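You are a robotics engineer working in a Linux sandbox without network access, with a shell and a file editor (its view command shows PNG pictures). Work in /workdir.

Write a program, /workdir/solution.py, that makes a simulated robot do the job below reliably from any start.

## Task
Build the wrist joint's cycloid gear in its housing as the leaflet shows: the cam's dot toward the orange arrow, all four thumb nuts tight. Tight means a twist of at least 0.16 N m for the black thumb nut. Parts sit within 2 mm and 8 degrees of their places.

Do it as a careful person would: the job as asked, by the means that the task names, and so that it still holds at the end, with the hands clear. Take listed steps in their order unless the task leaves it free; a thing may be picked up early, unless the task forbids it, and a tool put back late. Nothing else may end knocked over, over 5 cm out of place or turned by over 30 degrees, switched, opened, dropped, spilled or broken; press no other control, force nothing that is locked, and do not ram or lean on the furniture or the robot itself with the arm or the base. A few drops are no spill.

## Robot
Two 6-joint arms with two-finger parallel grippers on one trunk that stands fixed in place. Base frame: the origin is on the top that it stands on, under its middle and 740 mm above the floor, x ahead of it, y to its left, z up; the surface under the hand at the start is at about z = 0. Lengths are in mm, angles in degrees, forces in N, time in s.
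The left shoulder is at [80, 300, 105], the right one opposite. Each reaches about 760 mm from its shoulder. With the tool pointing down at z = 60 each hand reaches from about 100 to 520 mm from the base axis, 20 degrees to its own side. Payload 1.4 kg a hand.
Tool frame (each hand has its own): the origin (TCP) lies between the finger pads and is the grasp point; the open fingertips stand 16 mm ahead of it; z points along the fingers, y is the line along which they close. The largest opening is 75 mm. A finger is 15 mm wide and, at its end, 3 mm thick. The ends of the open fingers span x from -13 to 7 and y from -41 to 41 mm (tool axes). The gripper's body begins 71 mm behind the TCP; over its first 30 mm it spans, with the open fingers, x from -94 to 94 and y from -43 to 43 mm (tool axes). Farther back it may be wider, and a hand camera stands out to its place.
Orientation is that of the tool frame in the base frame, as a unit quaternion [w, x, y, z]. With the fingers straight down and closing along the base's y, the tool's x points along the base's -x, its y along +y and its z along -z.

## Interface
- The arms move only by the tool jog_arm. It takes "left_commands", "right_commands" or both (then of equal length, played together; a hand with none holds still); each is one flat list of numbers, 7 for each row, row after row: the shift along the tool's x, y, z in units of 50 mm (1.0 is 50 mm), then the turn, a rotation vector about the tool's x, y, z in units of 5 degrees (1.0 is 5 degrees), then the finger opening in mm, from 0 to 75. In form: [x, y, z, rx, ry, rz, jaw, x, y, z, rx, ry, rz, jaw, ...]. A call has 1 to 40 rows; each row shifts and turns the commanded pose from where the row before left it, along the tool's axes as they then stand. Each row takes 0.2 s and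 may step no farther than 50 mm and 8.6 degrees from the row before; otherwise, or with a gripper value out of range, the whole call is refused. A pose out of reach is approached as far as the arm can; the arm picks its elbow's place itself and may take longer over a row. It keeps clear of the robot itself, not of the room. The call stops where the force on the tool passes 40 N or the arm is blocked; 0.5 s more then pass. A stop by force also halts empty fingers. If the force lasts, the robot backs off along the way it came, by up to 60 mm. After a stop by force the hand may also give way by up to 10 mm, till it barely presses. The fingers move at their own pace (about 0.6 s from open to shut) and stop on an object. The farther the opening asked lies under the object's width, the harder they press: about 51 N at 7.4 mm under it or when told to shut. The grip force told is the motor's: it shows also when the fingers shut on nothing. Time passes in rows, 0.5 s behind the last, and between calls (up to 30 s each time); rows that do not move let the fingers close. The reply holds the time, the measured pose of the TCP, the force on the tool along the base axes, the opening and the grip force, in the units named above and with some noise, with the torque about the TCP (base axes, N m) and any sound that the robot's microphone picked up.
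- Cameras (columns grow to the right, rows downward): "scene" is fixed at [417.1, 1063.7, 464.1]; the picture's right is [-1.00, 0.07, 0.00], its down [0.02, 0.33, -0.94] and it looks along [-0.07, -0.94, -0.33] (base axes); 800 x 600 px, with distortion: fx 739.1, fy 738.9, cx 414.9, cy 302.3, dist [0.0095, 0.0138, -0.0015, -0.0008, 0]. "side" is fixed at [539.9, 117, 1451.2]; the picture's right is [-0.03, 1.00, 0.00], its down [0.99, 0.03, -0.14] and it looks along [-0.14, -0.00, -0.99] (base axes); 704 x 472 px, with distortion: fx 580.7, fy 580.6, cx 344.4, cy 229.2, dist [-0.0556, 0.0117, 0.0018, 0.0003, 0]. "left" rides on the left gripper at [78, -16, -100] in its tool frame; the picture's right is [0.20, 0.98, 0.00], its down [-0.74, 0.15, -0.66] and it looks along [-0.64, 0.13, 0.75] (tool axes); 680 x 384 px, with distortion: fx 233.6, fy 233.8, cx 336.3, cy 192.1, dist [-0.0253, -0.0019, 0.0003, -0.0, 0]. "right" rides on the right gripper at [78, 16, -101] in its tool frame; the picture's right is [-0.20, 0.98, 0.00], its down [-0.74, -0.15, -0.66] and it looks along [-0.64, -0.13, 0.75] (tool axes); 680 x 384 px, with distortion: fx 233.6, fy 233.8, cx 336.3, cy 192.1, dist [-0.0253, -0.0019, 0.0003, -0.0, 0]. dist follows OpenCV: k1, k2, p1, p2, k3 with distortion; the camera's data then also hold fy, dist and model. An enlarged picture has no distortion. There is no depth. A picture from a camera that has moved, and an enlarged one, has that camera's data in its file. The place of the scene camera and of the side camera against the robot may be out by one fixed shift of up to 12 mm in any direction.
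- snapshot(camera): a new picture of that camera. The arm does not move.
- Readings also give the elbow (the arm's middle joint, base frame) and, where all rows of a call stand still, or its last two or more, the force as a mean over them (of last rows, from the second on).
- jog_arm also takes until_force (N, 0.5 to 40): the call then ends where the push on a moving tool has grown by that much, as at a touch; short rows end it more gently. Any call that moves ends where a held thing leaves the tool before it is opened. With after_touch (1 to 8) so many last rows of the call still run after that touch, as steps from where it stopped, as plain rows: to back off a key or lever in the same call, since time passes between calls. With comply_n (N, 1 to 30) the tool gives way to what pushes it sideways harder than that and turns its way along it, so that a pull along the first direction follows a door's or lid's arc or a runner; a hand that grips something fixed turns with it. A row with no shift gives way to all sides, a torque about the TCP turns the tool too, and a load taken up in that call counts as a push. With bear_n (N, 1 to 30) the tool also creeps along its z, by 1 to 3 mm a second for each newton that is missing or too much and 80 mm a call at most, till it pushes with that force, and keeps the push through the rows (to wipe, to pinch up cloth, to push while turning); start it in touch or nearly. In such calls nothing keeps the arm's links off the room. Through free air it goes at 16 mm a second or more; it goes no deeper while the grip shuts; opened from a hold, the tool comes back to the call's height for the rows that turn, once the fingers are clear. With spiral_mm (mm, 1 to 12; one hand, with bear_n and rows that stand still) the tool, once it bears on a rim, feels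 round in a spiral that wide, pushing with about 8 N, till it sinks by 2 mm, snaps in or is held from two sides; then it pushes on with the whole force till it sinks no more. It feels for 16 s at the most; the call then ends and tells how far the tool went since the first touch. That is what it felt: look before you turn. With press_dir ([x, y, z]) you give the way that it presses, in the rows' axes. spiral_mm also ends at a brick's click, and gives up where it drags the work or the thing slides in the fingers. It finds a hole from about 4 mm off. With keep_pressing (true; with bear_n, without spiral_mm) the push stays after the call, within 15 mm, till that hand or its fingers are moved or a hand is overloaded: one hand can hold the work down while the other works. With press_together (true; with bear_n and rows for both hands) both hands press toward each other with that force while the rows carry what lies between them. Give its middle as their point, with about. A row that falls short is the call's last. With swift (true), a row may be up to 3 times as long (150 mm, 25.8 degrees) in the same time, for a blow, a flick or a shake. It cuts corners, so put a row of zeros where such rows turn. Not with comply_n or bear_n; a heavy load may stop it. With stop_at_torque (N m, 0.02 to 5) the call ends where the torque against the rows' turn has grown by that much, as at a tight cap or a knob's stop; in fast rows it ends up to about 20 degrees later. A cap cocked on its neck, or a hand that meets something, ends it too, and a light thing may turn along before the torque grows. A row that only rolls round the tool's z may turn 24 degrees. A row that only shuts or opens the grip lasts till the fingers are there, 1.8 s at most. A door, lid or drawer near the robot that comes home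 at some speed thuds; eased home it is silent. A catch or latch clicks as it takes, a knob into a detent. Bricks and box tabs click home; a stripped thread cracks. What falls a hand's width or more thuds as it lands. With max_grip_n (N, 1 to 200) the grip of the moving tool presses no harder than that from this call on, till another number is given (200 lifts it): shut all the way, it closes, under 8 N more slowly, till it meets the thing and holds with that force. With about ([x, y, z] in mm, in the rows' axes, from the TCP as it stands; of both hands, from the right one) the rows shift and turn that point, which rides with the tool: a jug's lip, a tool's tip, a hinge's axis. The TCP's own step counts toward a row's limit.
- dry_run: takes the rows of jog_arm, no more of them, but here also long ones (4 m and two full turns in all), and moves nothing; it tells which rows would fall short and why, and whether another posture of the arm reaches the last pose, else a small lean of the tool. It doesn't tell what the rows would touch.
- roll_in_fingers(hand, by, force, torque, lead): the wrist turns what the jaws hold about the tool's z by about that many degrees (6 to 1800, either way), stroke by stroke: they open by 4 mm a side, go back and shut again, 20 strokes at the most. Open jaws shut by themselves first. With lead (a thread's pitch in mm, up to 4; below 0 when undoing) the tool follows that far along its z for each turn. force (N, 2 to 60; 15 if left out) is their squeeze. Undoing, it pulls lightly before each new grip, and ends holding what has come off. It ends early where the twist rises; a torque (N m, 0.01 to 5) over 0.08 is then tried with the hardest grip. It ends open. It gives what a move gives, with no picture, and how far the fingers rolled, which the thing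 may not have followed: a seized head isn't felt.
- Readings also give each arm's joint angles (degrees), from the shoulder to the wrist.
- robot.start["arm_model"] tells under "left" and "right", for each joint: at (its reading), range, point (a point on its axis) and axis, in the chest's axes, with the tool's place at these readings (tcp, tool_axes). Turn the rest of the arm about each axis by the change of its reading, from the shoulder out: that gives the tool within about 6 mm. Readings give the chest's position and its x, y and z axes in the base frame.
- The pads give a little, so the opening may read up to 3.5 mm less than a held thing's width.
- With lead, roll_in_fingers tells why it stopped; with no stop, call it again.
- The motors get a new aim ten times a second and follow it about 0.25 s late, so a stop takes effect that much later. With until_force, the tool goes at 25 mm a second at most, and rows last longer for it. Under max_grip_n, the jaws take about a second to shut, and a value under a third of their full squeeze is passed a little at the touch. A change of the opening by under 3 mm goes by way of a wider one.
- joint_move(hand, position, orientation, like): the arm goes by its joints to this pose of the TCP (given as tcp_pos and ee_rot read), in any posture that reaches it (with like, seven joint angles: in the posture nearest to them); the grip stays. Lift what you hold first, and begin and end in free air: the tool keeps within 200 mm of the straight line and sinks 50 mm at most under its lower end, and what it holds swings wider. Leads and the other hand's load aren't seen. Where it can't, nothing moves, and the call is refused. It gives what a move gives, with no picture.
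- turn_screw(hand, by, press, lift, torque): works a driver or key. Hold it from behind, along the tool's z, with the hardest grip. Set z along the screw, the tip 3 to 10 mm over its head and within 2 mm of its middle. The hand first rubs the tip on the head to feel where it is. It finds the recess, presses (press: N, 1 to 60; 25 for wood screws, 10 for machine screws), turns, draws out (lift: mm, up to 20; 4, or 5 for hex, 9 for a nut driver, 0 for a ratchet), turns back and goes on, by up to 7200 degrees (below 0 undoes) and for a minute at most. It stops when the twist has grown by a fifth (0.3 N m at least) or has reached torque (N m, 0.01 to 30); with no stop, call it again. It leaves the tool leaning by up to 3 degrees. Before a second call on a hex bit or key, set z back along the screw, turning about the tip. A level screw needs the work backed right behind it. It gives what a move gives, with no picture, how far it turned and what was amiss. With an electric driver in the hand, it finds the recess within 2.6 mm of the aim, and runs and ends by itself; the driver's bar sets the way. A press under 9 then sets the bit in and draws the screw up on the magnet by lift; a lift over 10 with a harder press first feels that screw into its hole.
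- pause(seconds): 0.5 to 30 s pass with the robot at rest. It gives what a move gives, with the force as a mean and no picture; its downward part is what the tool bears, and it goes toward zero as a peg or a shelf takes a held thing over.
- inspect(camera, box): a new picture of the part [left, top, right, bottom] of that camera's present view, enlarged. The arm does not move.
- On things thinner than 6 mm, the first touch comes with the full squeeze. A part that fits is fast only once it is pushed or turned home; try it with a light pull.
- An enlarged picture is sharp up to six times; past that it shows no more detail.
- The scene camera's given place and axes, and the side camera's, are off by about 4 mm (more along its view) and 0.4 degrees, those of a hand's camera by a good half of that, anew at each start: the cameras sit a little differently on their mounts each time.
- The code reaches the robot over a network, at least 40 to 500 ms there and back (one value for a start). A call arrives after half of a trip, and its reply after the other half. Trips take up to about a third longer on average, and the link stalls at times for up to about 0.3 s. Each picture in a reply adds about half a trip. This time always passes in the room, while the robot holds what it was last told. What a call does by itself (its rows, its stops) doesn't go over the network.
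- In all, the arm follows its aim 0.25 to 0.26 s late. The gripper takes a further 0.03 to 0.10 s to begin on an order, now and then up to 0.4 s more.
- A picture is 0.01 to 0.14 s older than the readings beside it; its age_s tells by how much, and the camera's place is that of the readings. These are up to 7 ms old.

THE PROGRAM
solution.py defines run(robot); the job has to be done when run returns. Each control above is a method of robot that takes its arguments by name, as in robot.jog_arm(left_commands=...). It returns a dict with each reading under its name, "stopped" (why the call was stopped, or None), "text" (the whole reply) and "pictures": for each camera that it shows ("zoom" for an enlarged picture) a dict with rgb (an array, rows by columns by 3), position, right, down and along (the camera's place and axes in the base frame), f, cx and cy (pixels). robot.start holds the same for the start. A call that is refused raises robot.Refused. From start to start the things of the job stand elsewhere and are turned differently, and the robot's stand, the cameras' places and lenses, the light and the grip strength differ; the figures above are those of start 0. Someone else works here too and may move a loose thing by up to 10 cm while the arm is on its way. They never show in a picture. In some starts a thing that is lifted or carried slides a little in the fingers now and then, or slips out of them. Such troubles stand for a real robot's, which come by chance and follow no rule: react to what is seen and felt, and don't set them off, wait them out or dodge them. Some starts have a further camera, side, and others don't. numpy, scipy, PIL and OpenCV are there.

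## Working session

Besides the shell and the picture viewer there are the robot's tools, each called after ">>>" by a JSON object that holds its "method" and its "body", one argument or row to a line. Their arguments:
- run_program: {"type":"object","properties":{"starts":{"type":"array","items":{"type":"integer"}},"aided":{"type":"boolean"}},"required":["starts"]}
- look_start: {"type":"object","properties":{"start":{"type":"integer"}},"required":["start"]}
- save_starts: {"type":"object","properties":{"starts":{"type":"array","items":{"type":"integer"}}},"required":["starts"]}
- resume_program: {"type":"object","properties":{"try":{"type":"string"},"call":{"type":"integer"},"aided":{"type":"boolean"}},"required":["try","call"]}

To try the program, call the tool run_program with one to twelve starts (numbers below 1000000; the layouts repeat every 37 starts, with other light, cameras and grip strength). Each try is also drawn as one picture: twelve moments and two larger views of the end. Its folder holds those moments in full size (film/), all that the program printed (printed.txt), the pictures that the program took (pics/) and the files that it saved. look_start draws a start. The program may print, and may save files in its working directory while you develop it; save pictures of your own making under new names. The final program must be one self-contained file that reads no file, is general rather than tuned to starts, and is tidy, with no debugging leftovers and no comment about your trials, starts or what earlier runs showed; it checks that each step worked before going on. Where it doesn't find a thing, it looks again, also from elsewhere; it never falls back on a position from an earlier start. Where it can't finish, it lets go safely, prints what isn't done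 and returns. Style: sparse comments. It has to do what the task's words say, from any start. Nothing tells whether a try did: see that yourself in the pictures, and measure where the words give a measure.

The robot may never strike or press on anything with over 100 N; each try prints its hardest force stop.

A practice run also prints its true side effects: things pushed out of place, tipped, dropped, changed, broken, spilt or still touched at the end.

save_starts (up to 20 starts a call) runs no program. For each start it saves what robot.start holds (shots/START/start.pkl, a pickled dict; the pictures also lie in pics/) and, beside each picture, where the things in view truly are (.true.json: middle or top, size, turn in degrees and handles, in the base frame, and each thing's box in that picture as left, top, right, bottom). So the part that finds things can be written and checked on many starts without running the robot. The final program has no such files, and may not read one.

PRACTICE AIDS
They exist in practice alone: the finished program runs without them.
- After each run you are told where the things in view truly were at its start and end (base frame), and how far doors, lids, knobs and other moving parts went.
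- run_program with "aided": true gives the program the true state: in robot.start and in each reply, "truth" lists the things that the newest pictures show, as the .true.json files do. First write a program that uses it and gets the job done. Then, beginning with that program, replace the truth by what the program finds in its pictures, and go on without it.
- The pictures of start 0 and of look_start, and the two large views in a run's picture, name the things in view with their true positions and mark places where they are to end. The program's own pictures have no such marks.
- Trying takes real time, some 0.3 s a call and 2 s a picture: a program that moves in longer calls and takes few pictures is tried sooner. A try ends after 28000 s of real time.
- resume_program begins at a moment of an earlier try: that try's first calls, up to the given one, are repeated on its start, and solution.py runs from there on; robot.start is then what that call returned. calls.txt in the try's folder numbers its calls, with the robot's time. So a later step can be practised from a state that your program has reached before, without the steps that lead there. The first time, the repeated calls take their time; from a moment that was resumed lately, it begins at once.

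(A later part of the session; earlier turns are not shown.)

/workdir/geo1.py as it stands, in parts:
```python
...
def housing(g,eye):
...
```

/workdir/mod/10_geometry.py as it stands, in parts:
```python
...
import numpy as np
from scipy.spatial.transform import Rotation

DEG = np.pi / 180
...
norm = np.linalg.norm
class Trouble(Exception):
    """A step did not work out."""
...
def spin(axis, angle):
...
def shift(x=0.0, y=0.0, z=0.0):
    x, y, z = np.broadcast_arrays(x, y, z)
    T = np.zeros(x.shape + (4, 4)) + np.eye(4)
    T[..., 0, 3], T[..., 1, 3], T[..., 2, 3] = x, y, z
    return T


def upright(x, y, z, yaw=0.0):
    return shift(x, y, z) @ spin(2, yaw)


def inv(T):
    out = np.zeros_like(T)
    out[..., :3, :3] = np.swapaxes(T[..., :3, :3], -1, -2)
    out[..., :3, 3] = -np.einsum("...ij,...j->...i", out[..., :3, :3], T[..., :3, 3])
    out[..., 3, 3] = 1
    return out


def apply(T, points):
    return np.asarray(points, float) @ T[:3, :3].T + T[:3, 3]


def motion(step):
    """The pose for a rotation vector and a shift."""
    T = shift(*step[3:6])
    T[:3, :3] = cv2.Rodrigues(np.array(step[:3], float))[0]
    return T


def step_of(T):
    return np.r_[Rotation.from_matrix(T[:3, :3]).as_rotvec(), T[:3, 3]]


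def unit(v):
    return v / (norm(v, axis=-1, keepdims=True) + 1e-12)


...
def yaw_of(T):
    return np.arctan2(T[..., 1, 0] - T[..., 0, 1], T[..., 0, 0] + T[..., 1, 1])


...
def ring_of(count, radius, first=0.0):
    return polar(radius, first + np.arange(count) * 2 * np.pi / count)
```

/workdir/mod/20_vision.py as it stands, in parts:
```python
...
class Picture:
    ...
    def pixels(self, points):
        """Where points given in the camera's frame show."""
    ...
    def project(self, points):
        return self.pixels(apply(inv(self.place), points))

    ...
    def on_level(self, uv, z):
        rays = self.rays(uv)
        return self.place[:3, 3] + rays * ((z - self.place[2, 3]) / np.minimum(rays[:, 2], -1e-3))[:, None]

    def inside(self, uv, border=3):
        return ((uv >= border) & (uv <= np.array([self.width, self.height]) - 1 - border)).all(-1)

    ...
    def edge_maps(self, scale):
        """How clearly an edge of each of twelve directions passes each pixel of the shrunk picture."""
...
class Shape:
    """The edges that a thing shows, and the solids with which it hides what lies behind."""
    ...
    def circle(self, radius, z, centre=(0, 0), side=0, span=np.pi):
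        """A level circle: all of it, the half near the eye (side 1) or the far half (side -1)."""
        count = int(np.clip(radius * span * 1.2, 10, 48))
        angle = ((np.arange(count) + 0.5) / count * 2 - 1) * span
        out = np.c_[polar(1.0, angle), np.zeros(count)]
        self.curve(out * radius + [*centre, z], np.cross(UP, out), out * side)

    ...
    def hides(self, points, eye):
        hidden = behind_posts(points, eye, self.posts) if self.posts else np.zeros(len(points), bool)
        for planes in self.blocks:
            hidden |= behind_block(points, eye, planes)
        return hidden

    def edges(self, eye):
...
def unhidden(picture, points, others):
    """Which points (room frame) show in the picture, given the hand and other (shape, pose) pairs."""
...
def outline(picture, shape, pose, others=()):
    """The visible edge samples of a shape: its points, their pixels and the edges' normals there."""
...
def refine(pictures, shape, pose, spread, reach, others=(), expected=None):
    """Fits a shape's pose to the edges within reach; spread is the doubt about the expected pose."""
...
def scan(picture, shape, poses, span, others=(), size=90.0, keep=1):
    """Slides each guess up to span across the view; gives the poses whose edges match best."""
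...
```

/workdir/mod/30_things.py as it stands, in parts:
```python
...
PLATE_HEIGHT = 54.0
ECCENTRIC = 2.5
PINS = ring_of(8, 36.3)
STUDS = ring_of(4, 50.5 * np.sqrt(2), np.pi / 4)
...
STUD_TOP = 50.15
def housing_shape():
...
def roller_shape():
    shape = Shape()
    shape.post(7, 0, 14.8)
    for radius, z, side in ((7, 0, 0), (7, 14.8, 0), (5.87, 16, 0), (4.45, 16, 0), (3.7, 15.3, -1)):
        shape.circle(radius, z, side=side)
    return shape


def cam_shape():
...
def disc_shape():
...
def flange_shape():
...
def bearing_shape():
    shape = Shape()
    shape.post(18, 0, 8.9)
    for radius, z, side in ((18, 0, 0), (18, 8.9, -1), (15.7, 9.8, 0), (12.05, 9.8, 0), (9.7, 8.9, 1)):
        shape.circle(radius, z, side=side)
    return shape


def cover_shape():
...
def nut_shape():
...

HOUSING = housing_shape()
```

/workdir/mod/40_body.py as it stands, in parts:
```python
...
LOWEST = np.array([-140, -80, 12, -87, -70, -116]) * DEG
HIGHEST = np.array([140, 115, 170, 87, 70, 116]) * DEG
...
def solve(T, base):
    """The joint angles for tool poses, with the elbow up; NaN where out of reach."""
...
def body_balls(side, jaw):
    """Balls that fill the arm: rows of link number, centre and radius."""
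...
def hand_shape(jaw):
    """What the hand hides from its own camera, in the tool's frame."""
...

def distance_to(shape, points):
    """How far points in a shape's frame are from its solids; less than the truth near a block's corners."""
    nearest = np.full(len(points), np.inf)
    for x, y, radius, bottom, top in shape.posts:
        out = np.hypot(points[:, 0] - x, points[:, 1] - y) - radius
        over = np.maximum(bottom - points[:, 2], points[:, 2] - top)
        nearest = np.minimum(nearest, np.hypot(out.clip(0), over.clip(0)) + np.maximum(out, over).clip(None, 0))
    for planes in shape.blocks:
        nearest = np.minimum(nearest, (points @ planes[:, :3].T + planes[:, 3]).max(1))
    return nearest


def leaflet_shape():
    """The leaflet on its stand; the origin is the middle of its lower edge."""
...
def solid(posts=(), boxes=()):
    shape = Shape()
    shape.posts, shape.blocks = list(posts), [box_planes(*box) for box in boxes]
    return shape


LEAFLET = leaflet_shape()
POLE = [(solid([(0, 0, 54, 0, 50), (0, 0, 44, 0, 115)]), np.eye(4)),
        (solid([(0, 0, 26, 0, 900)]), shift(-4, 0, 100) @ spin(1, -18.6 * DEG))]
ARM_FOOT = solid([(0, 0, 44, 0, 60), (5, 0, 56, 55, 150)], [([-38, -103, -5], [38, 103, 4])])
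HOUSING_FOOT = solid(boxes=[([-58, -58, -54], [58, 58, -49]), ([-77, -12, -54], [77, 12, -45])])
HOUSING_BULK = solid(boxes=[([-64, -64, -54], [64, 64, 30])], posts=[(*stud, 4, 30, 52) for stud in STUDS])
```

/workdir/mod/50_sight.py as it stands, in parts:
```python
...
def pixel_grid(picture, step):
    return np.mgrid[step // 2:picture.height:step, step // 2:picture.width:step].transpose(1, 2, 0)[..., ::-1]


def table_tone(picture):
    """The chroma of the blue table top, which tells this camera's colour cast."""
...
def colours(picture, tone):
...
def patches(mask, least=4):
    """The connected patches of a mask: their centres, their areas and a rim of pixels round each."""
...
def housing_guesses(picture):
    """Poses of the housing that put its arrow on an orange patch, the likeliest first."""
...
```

```bash
cd /workdir
python3 - <<'EOF'
import re
p='mod/30_things.py'; s=open(p).read()
s=s.replace("HOUSING = housing_shape()\n",'''@dataclass(eq=False)
class Kind:
    name: str
    shape: Shape
    colour: str
    radius: float
    height: float
    folds: int        # turns about its axis that leave it alike; 0 if it is round
    width: float      # between the fingers
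    tips: tuple       # heights over its foot at which the fingertips may stand, the best first
    seats: list       # in the housing's frame
    mouth: float      # height of its foot over the plate where it first meets something


HOUSING = housing_shape()
CAM = Kind("cam", cam_shape(), "black", 10.5, 18, 1, 21, (5, 9), [shift(ECCENTRIC)], 28)
ROLLER = Kind("roller", roller_shape(), "gold", 7, 16, 0, 14, (3.5, 7), [shift(*pin) for pin in PINS], 16)
DISC = Kind("disc", disc_shape(), "orange", 31, 24.5, 7, 41.3, (13, 17.5), [shift(ECCENTRIC)], 18)
FLANGE = Kind("flange", flange_shape(), "blue", 28, 40.2, 7, 18.8, (22,), [shift(z=18)], 28)
BEARING = Kind("bearing", bearing_shape(), "red", 18, 10, 0, 36, (2,), [shift(z=28)], 58.2)
COVER = Kind("cover", cover_shape(), "white", 89, 21.6, 4, 44.8, (9.5,), [shift(z=29.75)], STUD_TOP)
NUT = Kind("thumb nut", nut_shape(), "black", 11.6, 14.4, 0, 23.2, (4.5,),
           [shift(*stud, 36.75) for stud in STUDS], STUD_TOP)
KINDS = [CAM, ROLLER, DISC, FLANGE, BEARING, COVER, NUT]


@dataclass(eq=False)
class Thing:
    kind: Kind
    pose: np.ndarray
    seat: int = None
''')
open(p,'w').write(s)
p='mod/40_body.py'; s=open(p).read()
s=s.replace('''def distance_to(''','''def fingertip_shape():
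    """The outlines of the wide open fingertips, in the tool's frame."""
    shape = Shape()
    for way in (-1, 1):
        for a, b in (((6.5, 40.3, 14), (6.5, 44.1, -7)), ((-5.5, 37.8, 14), (-26.4, 38.8, -7)),
                     ((5, 37.5, 13.8), (-3, 37.5, 13.8)), ((6.7, 38.1, 13.8), (6.7, 40.2, 13.8))):
            shape.line(np.multiply(a, (1, way, 1)), np.multiply(b, (1, way, 1)), 1.2)
    return shape


def distance_to(''')
s=s.replace("LEAFLET = leaflet_shape()\n","FINGERTIPS = fingertip_shape()\nLEAFLET = leaflet_shape()\nLEAFLET_PLACE = shift(0, 145, -PLATE_HEIGHT)\nWALL = solid(boxes=[([-2000, 362, -100], [2000, 900, 2000])])\n")
open(p,'w').write(s)
EOF
cat > mod/45_arm.py <<'EOF'
# ---------------------------------------------------------------- one arm

class Arm:
    """Joint angles are those of the motors; poses are true ones, by way of the calibration."""

    # Doubts about the joints' zeros, the foot's place and the camera's seat.
    DOUBT = np.r_[np.array([3, 2, 3, 4, 4, 3]) * DEG, 12, 12, 12, [0.3 * DEG] * 3, 2.3, 2.3, 2.3]

    def __init__(self, robot, name):
        self.robot, self.name, self.side = robot, name, 1 if name == "left" else -1
        self.foot = np.array([60.0, 300.0 * self.side, 0.0])
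        self.read(robot.start)
        self.lens = Picture(robot.start["pictures"][name])
        self.told_mount = inv(self.told) @ self.lens.told
        self.aim, self.jaw = self.told, 75.0
        self.error = np.zeros(15)
        self.sightings, self.fingertips = [], None
        self.load, self.hold = None, None

    def read(self, reply):
        w, x, y, z = reply[self.name + "_ee_rot"]
        self.told = shift(*reply[self.name + "_tcp_pos"])
        self.told[:3, :3] = Rotation.from_quat([x, y, z, w]).as_matrix()
        angles = np.array(reply[self.name + "_joint angles"], float) * DEG
        rough = (angles[[0, 1, 3, 4, 5, 6]] - [0, 0, 0, 0, np.pi / 2, 0]) * np.where([1, 0, 0, 0, 1, 1], -self.side, 1)
        exact = solve(self.told, self.foot)
        self.q = exact if abs(exact - rough).max() < 0.5 * DEG else rough
        self.width = float(reply[self.name + "_grip_width"])
        self.force = np.array(reply[self.name + "_force"], float)
        self.torque = np.array(reply[self.name + "_torque"], float)
        self.reply = reply  #dev

    def frames(self, q, error=None):
        error = self.error if error is None else error
        return frames(q + error[:6], self.foot + error[6:9])

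    def tool(self, q=None):
        return self.frames(self.q if q is None else q)[..., 6, :, :]

    def mount(self, error=None):
        return self.told_mount @ motion((self.error if error is None else error)[9:])

    def camera(self, q=None, error=None):
        return self.frames(self.q if q is None else q, error)[..., 6, :, :] @ self.mount(error)

    def joints(self, T, spare=0.0):
        """The joint angles for tool poses; NaN where one is out of reach or nearer than spare to a limit."""
        q = solve(T, self.foot + self.error[6:9]) - self.error[:6]
        with np.errstate(invalid="ignore"):
            fine = ((q > LOWEST + spare) & (q < HIGHEST - spare)).all(-1) & (q[..., 2] > 17 * DEG + spare)
        return np.where(fine[..., None], q, np.nan)

    def aimed(self):
        q = solve(self.aim, self.foot)
        return self.q if np.isnan(q).any() else q

    def held_pose(self):
        return self.tool() @ self.hold

    def calibrate(self, housing):
        """Fits the arm's errors to all that its camera has seen of the housing and the fingertips."""
        q = np.array([s[0] for s in self.sightings])
        seen = np.array([s[1] for s in self.sightings])
        whiten = np.array([s[2] for s in self.sightings])

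        def misfit(error):
            gaps = inv(housing) @ self.camera(q, error) @ seen
            steps = np.c_[Rotation.from_matrix(gaps[:, :3, :3]).as_rotvec(), gaps[:, :3, 3]]
            rest = [error / self.DOUBT]
            if self.fingertips is not None:
                rest.append(apply(self.mount(error), self.fingertips) / 0.25)
            return np.r_[np.einsum("nij,nj->ni", whiten, steps).ravel(), np.concatenate(rest)]

        for round_ in range(5):
            gaps = misfit(self.error)
            J = np.array([misfit(self.error + step * 1e-4) - gaps for step in np.diag(self.DOUBT)]).T / 1e-4
            weight = np.ones(len(gaps))
            if round_ > 1:
                weight[:6 * len(q)] = np.repeat(1 / (1 + (gaps[:6 * len(q)].reshape(-1, 6) ** 2).sum(1) / 20), 6)
            self.certainty = J.T @ (J * weight[:, None])
            self.error = self.error - self.DOUBT * np.linalg.solve(self.certainty, J.T @ (weight * gaps))
        log("calib", self.name, len(q), self.error[:6] / DEG, self.error[6:9], self.error[9:12] / DEG, self.error[12:], "chi", norm(gaps[:6 * len(q)].reshape(-1, 6), axis=1)[-8:])  #dev

    def learn(self, fit, housing):
        """Takes in a sighting of the housing from where the arm stands."""
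        seen = inv(self.camera()) @ fit.pose
        lever = apply(inv(fit.pose), self.frames(self.q)[4, :3, 3])
        sway = np.r_[np.eye(3), np.cross(lever, np.eye(3)).T] * 0.08 * DEG
        doubt = np.linalg.inv(fit.information + 1e-6 * np.eye(6)) + sway @ sway.T + np.diag([0, 0, 0, 0.1, 0.1, 0.1])
        self.sightings.append((self.q, seen, np.linalg.inv(np.linalg.cholesky(doubt))))
        self.calibrate(housing)

    # ---- pictures

    def picture(self, reply, name):
        self.read(reply)
        picture = Picture(reply["pictures"][name])
        picture.place = self.camera()
        picture.hand = (hand_shape(self.load.kind.width if self.load else self.width), inv(self.mount()))
        return picture

    def snapshot(self):
        return self.picture(self.robot.snapshot(camera=self.name), self.name)

    def zoom(self, points):
        """An enlarged picture that takes in these points."""
        size = np.array([self.lens.width, self.lens.height])
        uv = self.lens.pixels(apply(inv(self.camera()), points)).clip(0, size)
        half = size * np.clip((np.ptp(uv, axis=0) / size).max(), 1 / 6, 1) / 2
        middle = np.clip((uv.min(0) + uv.max(0)) / 2, half, size - half)
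        box = np.rint(np.r_[middle - half, middle + half]).astype(int).tolist()
        return self.picture(self.robot.inspect(camera=self.name, box=box), "zoom")

    # ---- moves

    def rows(self, path):
        """The rows that lead the commanded pose through these joint angles, and where they end."""
        poses = np.r_[[self.aim], frames(np.array(path), self.foot)[:, 6]]
        steps = np.array([step_of(T) for T in inv(poses[:-1]) @ poses[1:]])
        rows = np.c_[steps[:, 3:] / 50, steps[:, :3] / DEG / 5, np.full(len(steps), self.jaw)]
        return rows.ravel().tolist(), poses[-1]

    def play(self, path, **options):
        """Runs through joint angles, a row for each; tells why it was stopped, if it was."""
        for first in range(0, len(path), 40):
            rows, end = self.rows(path[first:first + 40])
            try:
                reply = self.robot.jog_arm(**{self.name + "_commands": rows}, **options)
            except self.robot.Refused as refusal:
                raise Trouble(f"a move was refused: {refusal}")
            self.read(reply)
            cut_short = reply["stopped"] or ("out of reach" in reply["text"] and "out of reach")
            self.aim = self.told if cut_short else end
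            odd(reply)  #dev
            if cut_short:
                return cut_short
        return None

    def paced(self, corners, pace):
        """Joint angles along straight joint moves, at most pace mm a row, with a soft start and end."""
        fine = np.vstack([corners[:1]] + [np.linspace(a, b, 3 + int(abs(b - a).max() / DEG))[1:]
                                          for a, b in zip(corners, corners[1:])])
        T = frames(fine, self.foot)[:, 6]
        turned = Rotation.from_matrix((inv(T[:-1]) @ T[1:])[:, :3, :3]).magnitude()
        cost = np.maximum(norm(np.diff(T[:, :3, 3], axis=0), axis=1), turned / DEG * 5.6) / pace
        cost = np.r_[0, np.cumsum(cost + 1e-9)]
        for count in range(1, 999):
            strides = np.minimum(np.minimum(np.arange(count), np.arange(count)[::-1]) * 0.35 + 0.35, 1)
            if strides.sum() >= cost[-1]:
                break
        marks = np.cumsum(strides) / strides.sum() * cost[-1]
        return np.array([np.interp(marks, cost, column) for column in fine.T]).T

    def move(self, corners, pace=45.0):
        stopped = self.play(self.paced(np.vstack([self.aimed(), corners]), pace))
        if stopped:
            raise Trouble(f"the {self.name} arm was stopped: {stopped}")

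    def line(self, goal, pace=18.0, start=None):
        """Moves the tool straight to a pose, keeping what the aim now has over the readings."""
        start = self.tool(self.aimed()) if start is None else start
        step = step_of(inv(start) @ goal)
        path = self.joints(np.array([start @ motion(step * t) for t in np.linspace(0, 1, 7)[1:]]))
        if np.isnan(path[-1]).any():
            raise Trouble(f"the {self.name} arm cannot reach there")
        self.move(path[~np.isnan(path[:, 0])], pace)

    def settle(self, goal, within=0.5, point=(0, 0, 8)):
        """Nudges the aim till the readings put a point of the tool where the goal has it."""
        wanted = self.joints(goal)
        for _ in range(3):
            miss = apply(goal, point) - apply(self.tool(), point)
            if norm(miss * (1, 1, 0.6)) < within or np.isnan(wanted).any():
                return
            self.move([np.clip(self.aimed() + 0.8 * (wanted - self.q), LOWEST - DEG, HIGHEST + DEG)])

    def grip(self, opening):
        self.jaw = float(np.clip(opening, 0, 75))
        self.play([self.aimed()])


EOF
cat > mod/60_room.py <<'EOF'
# ---------------------------------------------------------------- what stands where

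class Room:
    def __init__(self, arms):
        self.arms = arms
        self.housing = None
        self.leaflet = None
        self.things = []

    def loose(self, kind=None):
        held = [arm.load for arm in self.arms]
        return [t for t in self.things if t.seat is None and t not in held and kind in (None, t.kind)]

    def built(self, kind=None):
        return [t for t in self.things if t.seat is not None and kind in (None, t.kind)]

    def balls(self, arm, q, jaw, load=None):
        """The centres and radii of an arm's balls, with those of a (shape, hold) in its fingers."""
        balls = body_balls(arm.side, jaw)
        if load:
            points = apply(load[1], load[0].samples[::5, :3])
            balls = np.r_[balls, np.c_[np.full(len(points), 6), points, np.ones(len(points))]]
        links = arm.frames(q)[:, :, :3]
        centres = np.empty((len(q), len(balls), 3))
        for link in range(1, 7):
            own = balls[:, 0] == link
            centres[:, own] = balls[own, 1:4] @ links[:, link, :, :3].swapaxes(1, 2) + links[:, link, None, :, 3]
        return centres, balls[:, 4], balls[:, 0]

    def arm_bulk(self, arm, links=range(7)):
        centres, radii, link = self.balls(arm, arm.q[None], arm.width)
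        return solid([(x, y, r, z - r, z + r) for (x, y, z), r, k in zip(centres[0], radii, link)
                      if r > 9 and k in links])

    def fixtures(self):
        """The solids that stay put, each with its pose and the berth to give it."""
        found = [(shape, pose, 10) for shape, pose in POLE]
        found += [(ARM_FOOT, shift(*arm.foot + arm.error[6:9]), 4) for arm in self.arms]
        if self.housing is not None:
            found += [(WALL, self.housing, 5), (HOUSING_FOOT, self.housing, 0)]
            unseen = [self.housing @ LEAFLET_PLACE @ shift(x, -10) for x in (-70, 70)]
            found += [(LEAFLET, pose, 5) for pose in (unseen if self.leaflet is None else [self.leaflet])]
        return found

    def screens(self, arm, but=None):
        """What may hide a thing from an arm's camera, besides its own hand."""
        found = [(shape, pose) for shape, pose, _ in self.fixtures()]
        found += [(self.arm_bulk(other, range(3 if other is arm else 7)), np.eye(4)) for other in self.arms]
        found += [(t.kind.shape, t.pose) for t in self.things if t is not but and t is not arm.load]
        if arm.load and arm.load is not but:
            found.append((arm.load.kind.shape, arm.held_pose()))
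        return found + [(HOUSING, self.housing)] * (self.housing is not None and but is not HOUSING)

    def clearance(self, arm, q, jaw, load=None, but=None, enough=60.0):
        """How far the arm keeps from everything, for each row of joint angles."""
        centres, radii, link = self.balls(arm, np.atleast_2d(q), jaw, load)
        gaps = np.minimum(centres[..., 2] - radii, enough)
        solids = [(shape, pose, berth, None) for shape, pose, berth in self.fixtures()]
        solids += [(t.kind.shape, t.pose, 0, t.kind.radius + t.kind.height)
                   for t in self.things if t is not but and t is not arm.load]
        if self.housing is not None:
            solids.append((HOUSING, self.housing, 0, 105))
        for shape, pose, berth, bound in solids:
            if bound:
                near = norm(centres - pose[:3, 3], axis=-1) - radii - bound < gaps.min(1, keepdims=True)
            else:
                near = np.broadcast_to(radii > 3 if shape is WALL else link > 1, gaps.shape)
            rows, columns = np.nonzero(near)
            if len(rows):
                away = distance_to(shape, apply(inv(pose), centres[near])) - radii[columns] - berth
                gaps[near] = np.minimum(gaps[near], away)
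        big = radii > 7
        other = self.arms[arm is self.arms[0]]
        there, sizes, _ = self.balls(other, other.q[None], other.width)
        for mine, theirs, size, berth in ((big, there[:, sizes > 7], sizes[sizes > 7], 20),
                                          (big & (link == 6), centres[:, link < 3], radii[link < 3], 0)):
            apart = norm(centres[:, mine, None] - theirs[:, None], axis=-1) - radii[mine, None] - size - berth
            gaps[:, mine] = np.minimum(gaps[:, mine], apart.min(-1))
        return gaps.min(1)

    def route(self, arm, goal, berth, rng):
        """Corners of a short way in joint space that keeps a berth, less only near its ends."""
        load = (arm.load.kind.shape, arm.hold) if arm.load else None
        jaw = max(arm.jaw, arm.width)
        ends = np.array([arm.aimed(), goal])
        end_gaps = self.clearance(arm, ends, jaw, load)
        end_tools = arm.tool(ends)
        weights = np.array([1, 1, 0.8, 0.7, 0.6, 0.5])

        def free(q):
            away = norm(arm.tool(q)[:, None, :3, 3] - end_tools[:, :3, 3], axis=-1)
            needed = np.minimum(berth, (end_gaps - 1 - 0.15 * end_gaps.clip(0) + 0.08 * away).min(1))
            return self.clearance(arm, q, jaw, load, enough=berth + 1) >= needed

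        def passable(a, b):
            return free(np.linspace(a, b, 3 + int(norm((b - a) * weights) / DEG / 1.2))).all()

        if passable(*ends):
            return ends[1:]
        raised = np.vstack([arm.joints(shift(z=rise) @ end_tools @ spin(1, -lean * DEG))
                            for rise, lean in ((30, 0), (60, 0), (60, 12), (110, 15), (170, 30))])
        nodes = np.r_[ends, raised[~np.isnan(raised[:, 0])]]
        checked = {}
        for spread in (0.1, 0.25, 0.5):
            blend = rng.random((40, 1))
            extra = ends[0] + blend * (ends[1] - ends[0])
            extra[:, 1:4] += rng.random((40, 1)) * (READY[1:4] - extra[:, 1:4])
            extra = np.clip(extra + rng.normal(0, spread, extra.shape), LOWEST, HIGHEST)
            extra = extra[(extra[:, 2] > 25 * DEG) & (extra[:, 1:4].sum(1) < 3.6)]
            nodes = np.r_[nodes, extra[free(extra)]]
            lengths = norm((nodes[:, None] - nodes) * weights, axis=-1) + 0.05
            for _ in range(60):
                for edge, good in checked.items():
                    if not good:
                        lengths[edge] = lengths[edge[::-1]] = np.inf
                before = dijkstra(lengths, indices=1, return_predecessors=True)[1]
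                if before[0] < 0:
                    break
                way = [0]
                while way[-1] != 1:
                    way.append(before[way[-1]])
                for edge in zip(way, way[1:]):
                    if edge not in checked:
                        checked[edge] = passable(*nodes[list(edge)])
                    if not checked[edge]:
                        break
                else:
                    return nodes[way[1:]]
        raise Trouble(f"no free way for the {arm.name} arm")


EOF
sed -i 's/^from scipy.spatial.transform import Rotation/from scipy.sparse.csgraph import dijkstra\nfrom scipy.spatial.transform import Rotation/' mod/10_geometry.py
sed -i 's/^HIGHEST = .*/&\nREADY = np.array([0, -25, 100, 72, 0, 0]) * DEG/' mod/40_body.py
cat > mod/15_dev.py <<'EOF'
import time as _t, pickle as _p, os as _os  #dev
np.set_printoptions(precision=2, suppress=True, linewidth=250)  #dev
_T0 = _t.process_time(); _NOW = [0.0]; _N = [0]  #dev
def log(*a):  #dev
    with open("log.txt", "a") as f: print("%6.1f %5.0f" % (_NOW[0], _t.process_time() - _T0), *[round(float(x), 2) if isinstance(x, (float, np.floating)) else x for x in a], file=f)  #dev
def odd(reply):  #dev
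    _NOW[0] = reply["time"]  #dev
    for l in reply["text"].split("\n"):  #dev
        if l.split(":")[0].replace("left_", "").replace("right_", "") not in ("time", "tcp_pos", "ee_rot", "force", "torque", "grip_width", "gripper_force", "joint angles", "elbow", "chest position", "chest axes", "mean force", "stops so far") and "joints allow" not in l: log("  !", l[:260])  #dev
def show(name, picture, *items):  #dev
    im = (255 * (picture.rgb[:, :, ::-1] / 255.0) ** 0.8).astype("u1").copy(); _N[0] += 1  #dev
    for it, col in zip(items, [(0, 0, 255), (0, 255, 0), (255, 0, 255)] * 9):  #dev
        for u in outline(picture, *it)[1]: cv2.circle(im, tuple(int(x) for x in u * 16), 14, col, -1, cv2.LINE_AA, 4)  #dev
    _os.makedirs("ov", exist_ok=True); cv2.imwrite("ov_%03d_%s.jpg" % (_N[0], name.replace(" ", "_")), im, [1, 88]); return _N[0]  #dev
EOF
cat > dev/safe.py <<'EOF'
from dv import *
S=load(60); from sol_60 import *
G=pickle.load(open('gt.pkl','rb'))
class R: pass
rooms=[]
for st in range(37):
    r=R(); r.start=pickle.load(open(f'/workdir/shots/{st}/start.pkl','rb')); arms=[Arm(r,h) for h in ('left','right')]; room=Room(arms); H=G[st][0]; room.housing=upright(H[0,3],H[1,3],54,yaw_of(H)); x=(inv(H)@G[st][1])[0,3]; room.leaflet=room.housing@LEAFLET_PLACE@shift(x); rooms.append(room)
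print('start',np.percentile([r.clearance(a,a.q,75) for r in rooms for a in r.arms],[0,5,20]))
for q in ([-25,100,72],[-21,110,61],[-30,105,80],[-35,100,85],[-35,110,80],[-40,105,85],[-30,95,85],[-45,110,85]):
    o=[]
    for az in (-20,0,20,40):
        g=[];vis=[]
        for r in rooms:
            v=0
            for a in r.arms:
                qq=np.array([-a.side*az,*q,0,0])*DEG; g.append(r.clearance(a,np.linspace(a.q,qq,8)[1:],75,enough=99).min() if az==0 else r.clearance(a,qq,75,enough=99)[0])
                p=a.lens; p.place=a.camera(qq); p.hand=(hand_shape(75),inv(a.mount())); v=max(v,unhidden(p,apply(r.housing,np.c_[np.r_[ring_of(8,70),ring_of(8,40)],np.zeros(16)]),[]).mean())
            vis.append(v)
        o.append((az,int(min(g)),int((np.array(vis)>.8).sum())))
    print(q,np.round(a.tool(np.array([0,*q,0,0])*DEG)[[0,2],3]),o)
EOF
cd dev; time python3 safe.py
```

```text
start [-11.66  -4.6   14.24]
[-25, 100, 72] [284. 240.] [(-20, -15, 0), (0, 3, 0), (20, 44, 36), (40, 57, 37)]
[-21, 110, 61] [311. 186.] [(-20, -45, 0), (0, -3, 5), (20, 16, 34), (40, 57, 37)]
[-30, 105, 80] [231. 219.] [(-20, 20, 0), (0, 4, 36), (20, 50, 37), (40, 50, 37)]
[-35, 100, 85] [207. 249.] [(-20, 48, 0), (0, 10, 34), (20, 53, 37), (40, 53, 37)]
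[-35, 110, 80] [211. 206.] [(-20, 38, 7), (0, 4, 37), (20, 38, 37), (40, 38, 37)]
[-40, 105, 85] [189. 235.] [(-20, 42, 2), (0, 11, 36), (20, 42, 37), (40, 42, 37)]
[-30, 95, 85] [227. 261.] [(-20, 31, 0), (0, 7, 31), (20, 57, 37), (40, 57, 37)]
[-45, 110, 85] [172. 219.] [(-20, 30, 22), (0, 11, 37), (20, 30, 37), (40, 30, 37)]
real	0m8.564s
user	0m8.044s
sys	0m0.654s
```

```bash
cd /workdir; sed -i 's/^READY = .*/READY = np.array([0, -35, 100, 85, 0, 0]) * DEG/' mod/40_body.py
python3 - <<'EOF'
p='mod/45_arm.py'; s=open(p).read()
s=s.replace("        self.load, self.hold = None, None\n","        self.load, self.hold = None, None\n        self.rest = np.array([-10 * self.side, -35, 70, 75, 0, 0]) * DEG\n        self.tone = None\n")
open(p,'w').write(s)
p='mod/60_room.py'; s=open(p).read()
s=s.replace("self.balls(other, other.q[None], other.width)","self.balls(other, other.rest[None], 75)")
s=s.replace('"""How far the arm keeps from everything, for each row of joint angles."""','"""How far the arm keeps from everything, for each row of joint angles; the other arm is at rest."""')
open(p,'w').write(s)
EOF
cat > mod/70_eyes.py <<'EOF'
# ---------------------------------------------------------------- getting about and looking

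def cage(pose, radius, height):
    """Points round an upright cylinder."""
    return apply(pose, np.c_[np.tile(ring_of(8, radius), (2, 1)), np.repeat([0, height], 8)])


def tilted(pose, angle):
    return [pose @ spin(0, a * angle) @ spin(1, b * angle) for a in (0, -1, 1) for b in (0, -1, 1)]


def best_fit(picture, shape, guesses, spread, reach, others=(), expected=None):
    fits = [refine([picture], shape, pose, spread, reach, others, expected) for _, pose in guesses]
    return max(fits, key=lambda fit: fit.quality * fit.count / (fit.count + 15), default=Fit(np.eye(4)))


class Scout:
    """Moves the arms through free air, calibrates them and keeps the map of the room."""

    def __init__(self, robot):
        self.arms = [Arm(robot, name) for name in ("left", "right")]
        self.room = Room(self.arms)
        self.rng = np.random.default_rng(0)
        self.cells = np.c_[np.mgrid[-200:850:25, -850:851:25].reshape(2, -1).T, np.zeros(42 * 69)]
        self.looks = np.zeros(len(self.cells))
        self.bare = np.zeros(len(self.cells), bool)
        self.dismissed = []

    def go(self, arm, q, berth=22.0):
        for other in self.arms:
            if other is not arm and abs(other.q - other.rest).max() > 3 * DEG:
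                other.move(self.room.route(other, other.rest, 25.0, self.rng))
        arm.move(self.room.route(arm, q, berth, self.rng))

    def viewpoints(self, arm, count, berth, lowest=100.0):
        """Random postures in free air with the camera looking down."""
        low, high = np.array([[-125, -45, 40, 35, -30, -110], [125, 60, 135, 84, 30, 110]]) * DEG
        q = self.rng.uniform(low, high, (count, 6))
        tools, cameras = arm.tool(q), arm.camera(q)
        fine = (tools[:, 2, 3] > lowest) & (tools[:, 2, 3] < 300) & (cameras[:, 2, 2] < -0.4) & (tools[:, 0, 3] > -30)
        return q[fine], lambda some: self.room.clearance(arm, some, 75, enough=berth + 1) >= berth

    def in_view(self, arm, q, points, jaw=75):
        """For each posture, which points the camera has in its picture and clear of the hand."""
        back = inv(arm.tool(q))
        local = points @ back[:, :3, :3].swapaxes(1, 2) + back[:, None, :3, 3]
        seen = apply(inv(arm.mount()), local)
        shown = arm.lens.inside(arm.lens.pixels(seen), 12) & (seen[..., 2] > 50)
        shown[shown] = ~hand_shape(jaw).hides(local[shown], arm.mount()[:3, 3])
        return shown

    # ---- the housing

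    def fit_housing(self, arm, guess, span):
        """Finds the housing in an enlarged picture, up to span from the guess."""
        picture = arm.zoom(cage(guess @ shift(z=-12), 85 + 0.6 * span, 62))
        toward = unit(guess[:3, 3] - picture.place[:3, 3])
        poses = [guess]
        if span > 15:
            poses = [shift(*toward * far * span) @ pose @ spin(2, yaw * DEG)
                     for far in (0, -0.4, 0.4) for pose in tilted(guess, 4 * DEG) for yaw in (0, -4, 4)]
        others = [(shape, pose) for shape, pose in POLE] + [(t.kind.shape, t.pose) for t in self.room.built()]
        guesses = scan(picture, HOUSING, poses, span, others, size=130)[:5]
        fit = best_fit(picture, HOUSING, guesses, [0.1, 0.1, 0.1, 30, 30, 30], 4, others)
        log("housing", arm.name, fit.quality, fit.count, step_of(inv(guess) @ fit.pose) / [DEG, DEG, DEG, 1, 1, 1], show("housing", picture, (HOUSING, fit.pose, others)))  #dev
        return fit if fit.quality > 0.55 and fit.count > 200 else None

    def find_housing(self):
        for inward, lean in ((20, 0), (40, 0), (5, 0), (30, 15), (55, 10)):
            for arm in self.arms:
                self.go(arm, READY + np.array([-inward * arm.side, 0, 0, -lean, 0, 0]) * DEG)
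                for _, guess in housing_guesses(arm.snapshot())[:2]:
                    fit = self.fit_housing(arm, guess, 25)
                    if fit and norm(apply(fit.pose, [51.5, 0, 0]) - apply(guess, [51.5, 0, 0])) < 60:
                        self.room.housing = upright(*fit.pose[:2, 3], PLATE_HEIGHT, yaw_of(fit.pose))
                        self.take_in(arm, fit)
                        return arm
        raise Trouble("the housing was not found")

    def take_in(self, arm, fit):
        """Learns from a sighting, then moves the room's frame so that the arms' feet are where they belong."""
        arm.learn(fit, self.room.housing)
        known = [a for a in self.arms if a.sightings]
        for _ in range(3):
            rows, gaps = [], []
            for a in known:
                x, y, _ = a.foot + a.error[6:9]
                rows += [np.array(row) / a.DOUBT[k] for row, k in (([1, 0, -y], 6), ([0, 1, x], 7), ([0, 0, 1], 0))]
                gaps += list((a.error / a.DOUBT)[[6, 7, 0]])
            x, y, yaw = -np.linalg.lstsq(np.array(rows), np.array(gaps), rcond=None)[0]
            self.room.housing = upright(x, y, 0, yaw) @ self.room.housing
            for a in known:
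                a.error[6:9] = apply(upright(x, y, 0, yaw), a.foot + a.error[6:9]) - a.foot
                a.error[0] += yaw
                a.calibrate(self.room.housing)

    def find_fingertips(self, arm):
        tool = arm.tool()
        picture = arm.zoom(apply(tool, [(x, y, z) for x, z in ((16, 20), (-30, -12)) for y in (-52, 52)]))
        picture.hand = None
        guesses = scan(picture, FINGERTIPS, [tool @ shift(z=z) for z in (0, -3, 3)], 8, size=300)
        fit = best_fit(picture, FINGERTIPS, guesses, [0.006, 0.006, 0.006, 2.5, 2.5, 2.5], 1.2, expected=tool)
        log("tips", arm.name, fit.quality, (inv(tool) @ fit.pose)[:3, 3], show("tips", picture, (FINGERTIPS, fit.pose)))  #dev
        if fit.quality > 0.75:
            arm.fingertips = (inv(picture.place) @ fit.pose)[:3, 3]

    def telling_view(self, arm):
        """The posture from which a look at the housing tells most about the arm's errors."""
        housing = self.room.housing
        q, clear = self.viewpoints(arm, 12000, 35.0 if len(arm.sightings) > 2 else 50.0, 125.0)
        eyes = arm.camera(q)[:, :3, 3] - housing[:3, 3]
        q = q[(norm(eyes, axis=1) < 430) & (unit(eyes)[:, 2] > 0.45)]
        q = q[self.in_view(arm, q, cage(housing, 72, 25)).mean(1) > 0.85][:250]
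        q = q[clear(q)] if len(q) else q
        if len(q) == 0:
            raise Trouble(f"the {arm.name} camera has no view of the housing")
        seen = inv(arm.camera(q)) @ housing
        J = []
        for step in np.diag(arm.DOUBT):
            gaps = inv(housing) @ arm.camera(q, arm.error + 0.01 * step) @ seen
            J.append(np.c_[Rotation.from_matrix(gaps[:, :3, :3]).as_rotvec() / (0.2 * DEG), gaps[:, :3, 3] / 0.7] * 100)
        J = np.stack(J, -1)
        gain = np.linalg.slogdet(arm.certainty + J.swapaxes(1, 2) @ J)[1] * bool(arm.sightings)
        return q[(gain - 0.5 * norm(q - arm.q, axis=1) + self.rng.normal(0, 0.1, len(q))).argmax()]

    def calibrate(self, arm):
        """Gives the wide pictures taken on the way, each with the joint angles it was taken at."""
        views = []
        for _ in range(14):
            if len(arm.sightings) >= 6:
                return views
            try:
                self.go(arm, self.telling_view(arm), 35.0)
            except Trouble:
                continue
            if arm.fingertips is None:
                self.find_fingertips(arm)
            span = (60, 35, 25, 16)[len(arm.sightings)] if len(arm.sightings) < 4 else 10
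            fit = self.fit_housing(arm, self.room.housing, span)
            if fit:
                self.take_in(arm, fit)
                views.append((arm, arm.q, arm.snapshot()))
        raise Trouble(f"the {arm.name} arm could not be calibrated")

    def find_leaflet(self, views):
        pictures = []
        for arm, q, picture in views:
            picture.place = arm.camera(q)
            pictures.append(picture)
        others = [(HOUSING_BULK, self.room.housing), *POLE]
        usual = self.room.housing @ LEAFLET_PLACE

        def match(pose):
            total = 0.0
            for picture in pictures:
                _, uv, normals = outline(picture, LEAFLET, pose, others)
                bins = np.rint(np.arctan2(normals[:, 1], normals[:, 0]) / np.pi * 12).astype(int) % 12
                u, v = np.rint(uv / 2 - 0.25).astype(int).T
                total += sum(picture.edge_maps(0.5)[b][y, x] - 0.15 for b, x, y in zip(bins, u, v))
            return total

        pose = usual
        for steps in ([shift(0, y) for y in range(-36, 37, 4)], [shift(x) for x in range(-100, 101, 4)]) * 2:
            pose = max((pose @ step for step in steps), key=match)
        fit = refine(pictures, LEAFLET, pose, [0.01, 0.01, 0.02, 10, 10, 5], 5, others)
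        log("leaflet", fit.quality, fit.count, step_of(inv(usual) @ fit.pose) / [DEG, DEG, DEG, 1, 1, 1], show("leaf", pictures[-1], (LEAFLET, fit.pose, others)))  #dev
        if fit.quality > 0.4:
            self.room.leaflet = fit.pose

    def set_up(self):
        for arm in self.arms:
            arm.move([READY + [-10 * DEG * arm.side, 0, 0, 0, 0, 0], arm.rest])
        first = self.find_housing()
        self.find_leaflet(self.calibrate(first) + self.calibrate(self.arms[first is self.arms[0]]))

    # ---- loose parts

    def identify(self, arm, kinds, spot, span, but=None):
        """Looks closely at a spot of the table; gives the kind and fit of the part that stands there."""
        radius, height = max(kind.radius for kind in kinds), max(kind.height for kind in kinds)
        picture = arm.zoom(cage(shift(*spot[:2]), radius + span + 3, height))
        others = self.room.screens(arm, but)
        best = (None, Fit(np.eye(4)))
        for kind in kinds:
            yaws = np.arange(0, 360 / kind.folds, min(12, 130 / kind.radius)) if kind.folds else [0]
            poses = [upright(*spot[:2], 0, yaw * DEG) for yaw in yaws]
            guesses = scan(picture, kind.shape, poses, span, others, size=50 + kind.radius * 1.5, keep=2)
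            guesses = [(score, grounded(picture, pose, kind)) for score, pose in guesses[:4]]
            fit = best_fit(picture, kind.shape, guesses, [0.006, 0.006, 0.2, 8, 8, 2], 1 + kind.radius / 25, others)
            log("  ident", kind.name, fit.quality, fit.count, fit.pose[:3, 3], yaw_of(fit.pose) / DEG, show(kind.name, picture, (kind.shape, fit.pose, others)))  #dev
            whole = len(kind.shape.edges(apply(inv(fit.pose), picture.place[:3, 3]))[0])
            if fit.quality > max(0.68, best[1].quality) and fit.count > 0.45 * whole:
                best = (kind, fit)
        return best

    def notice(self, arm):
        """Takes a wide picture and brings the map up to date with it."""
        picture, room = arm.snapshot(), self.room
        tone = table_tone(picture)
        masks = colours(picture, tone)
        big = [(shape, pose) for shape, pose in room.screens(arm, HOUSING) if not any(shape is k.shape for k in KINDS)]
        big.append((HOUSING_BULK, room.housing))
        grid = pixel_grid(picture, 4)
        spots = picture.on_level(grid.reshape(-1, 2), 6)
        eye = picture.place[:3, 3]
        free = (norm(spots - eye, axis=1) < min(620, 3.2 * eye[2])) & (spots[:, 0] > -220)
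        free[free] = unhidden(picture, spots[free], big + [(arm.load.kind.shape, arm.held_pose())] if arm.load else big)
        free = cv2.erode(free.reshape(grid.shape[:2]).astype("u1"), np.ones((3, 3), "u1"))
        free = cv2.resize(free, (picture.width, picture.height), interpolation=cv2.INTER_NEAREST) > 0

        def share(mask, points):
            uv = np.rint(picture.project(points)).astype(int)
            shown = picture.inside(uv, 0) & (apply(inv(picture.place), points)[..., 2] > 20)
            return shown & mask[uv[..., 1].clip(0, picture.height - 1), uv[..., 0].clip(0, picture.width - 1)]

        around = self.cells[:, None] + np.c_[ring_of(4, 9), [0, 16, 0, 16]]
        self.looks += share(free, around).all(1)
        self.bare |= share(free & masks["table"], around).all(1)
        for thing in room.loose():
            kind = thing.kind
            points = np.vstack([cage(thing.pose, kind.radius * part, kind.height * 0.9) for part in (0.3, 0.6, 0.85)])
            if share(free & masks["table"], points).mean() > 0.85:
                log("gone", kind.name, thing.pose[:3, 3])  #dev
                room.things.remove(thing)
        for colour in ("gold", "orange", "blue", "red", "black", "white"):
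            kinds = [kind for kind in KINDS if kind.colour == colour]
            for centre, area, rim in patches(masks[colour] & free):
                kind = kinds[0]
                spot = picture.on_level([centre], min(kind.height / 2, 9))[0]
                ray = apply(inv(picture.place), spot)
                size = area * ray[2] ** 3 / norm(ray) / picture.f ** 2 / (np.pi * kind.radius ** 2)
                known = any(norm(t.pose[:2, 3] - spot[:2]) < (t.kind.radius * 0.9 + 7) for t in room.loose())
                tried = sum(c == colour and norm(s - spot) < 20 for c, s in self.dismissed)
                if known or tried > 1 or not 0.07 < size < 3.5 or (masks["table"] & rim).sum() < 0.4 * (free & rim).sum():
                    continue
                kind, fit = self.identify(arm, kinds, spot, 8 + kind.radius * 0.6)
                log("blob", colour, spot, size, kind and kind.name)  #dev
                if kind:
                    self.enter(kind, fit.pose)
                else:
                    self.dismissed.append((colour, spot))

    def enter(self, kind, pose):
        """Puts a part on the map, in the stead of any that was thought to be there."""
        room = self.room
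        for thing in room.loose():
            if norm(thing.pose[:2, 3] - pose[:2, 3]) < max(kind.radius, thing.kind.radius) * 0.65 + 4:
                room.things.remove(thing)
        room.things.append(Thing(kind, upright(*pose[:2, 3], 0, yaw_of(pose))))

    def missing(self):
        return [kind for kind in KINDS if sum(t.kind is kind for t in self.room.things) < len(kind.seats)]

    def survey(self, done, views=24):
        """Looks over the table from new places till done() holds."""
        room = self.room
        local = apply(inv(room.housing), self.cells)
        reach = np.min([norm(self.cells - arm.foot, axis=1) for arm in self.arms], 0)
        worth = np.exp(-((local[:, 0] / 520) ** 4 + (local[:, 1] / 330) ** 4)) * (reach < 780)
        for shape, pose, _ in room.fixtures() + [(HOUSING_BULK, room.housing, 0)]:
            worth[distance_to(shape, apply(inv(pose), self.cells + UP)) < 0] = 0
        cells = self.cells[worth > 0.01] + 6 * UP
        for _ in range(views):
            if done():
                return
            wanted = (worth * 0.15 ** self.looks)[worth > 0.01]
            options = []
            for arm in self.arms:
                q, clear = self.viewpoints(arm, 900, 30.0)
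                eyes = arm.camera(q)[:, :3, 3]
                shown = self.in_view(arm, q, cells) & (norm(cells - eyes[:, None], axis=-1) < 2.6 * eyes[:, 2:].clip(0, 210))
                order = np.argsort(-(shown @ wanted))[:40]
                for k in order[clear(q[order])][:14]:
                    open_ = shown[k].copy()
                    for shape, pose in [(HOUSING_BULK, room.housing)] + [f[:2] for f in room.fixtures()]:
                        open_ &= ~shape.hides(apply(inv(pose), cells), apply(inv(pose), eyes[k]))
                    options.append((wanted[open_].sum() / (4 + norm(q[k] - arm.q)), arm, q[k]))
            _, arm, q = max(options, key=lambda option: option[0])
            try:
                self.go(arm, q)
            except Trouble:
                continue
            self.notice(arm)
            log("survey", arm.name, q / DEG, [k.name for k in self.missing()])  #dev


def grounded(picture, pose, kind):
    """Slides a pose along the line of sight till it stands on the table."""
    ray = apply(pose, UP * kind.height / 2) - picture.place[:3, 3]
    return shift(*-ray * pose[2, 3] / ray[2]) @ pose


EOF
sed -i 's/^        self.sightings, self.fingertips = \[\], None/&\n        self.certainty = np.eye(15)/' mod/45_arm.py
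cat > build.sh <<'EOF'
#!/bin/bash
# build.sh [final | extra.py]
cd /workdir
if [ "$1" = final ]; then cat mod/*.py | grep -v '#dev$' > solution.py; else cat mod/*.py $1 > solution.py; fi
python3 -m py_compile solution.py && wc -l solution.py
EOF
chmod +x build.sh
cat > dev/x_survey.py <<'EOF'
def run(robot):
    s=Scout(robot); s.set_up(); t1=_NOW[0]
    s.survey(lambda: not s.missing(), 14)
    print('t',t1,_NOW[0],'cpu',round(_t.process_time()-_T0),'missing',[k.name for k in s.missing()],len(s.room.things),'dismissed',len(s.dismissed))
    _p.dump(dict(H=s.room.housing,L=s.room.leaflet,err=[a.error for a in s.arms],things=[(t.kind.name,t.pose) for t in s.room.things],bare=s.bare),open('map.pkl','wb'))
EOF
./build.sh dev/x_survey.py
```

```text
1298 solution.py
```

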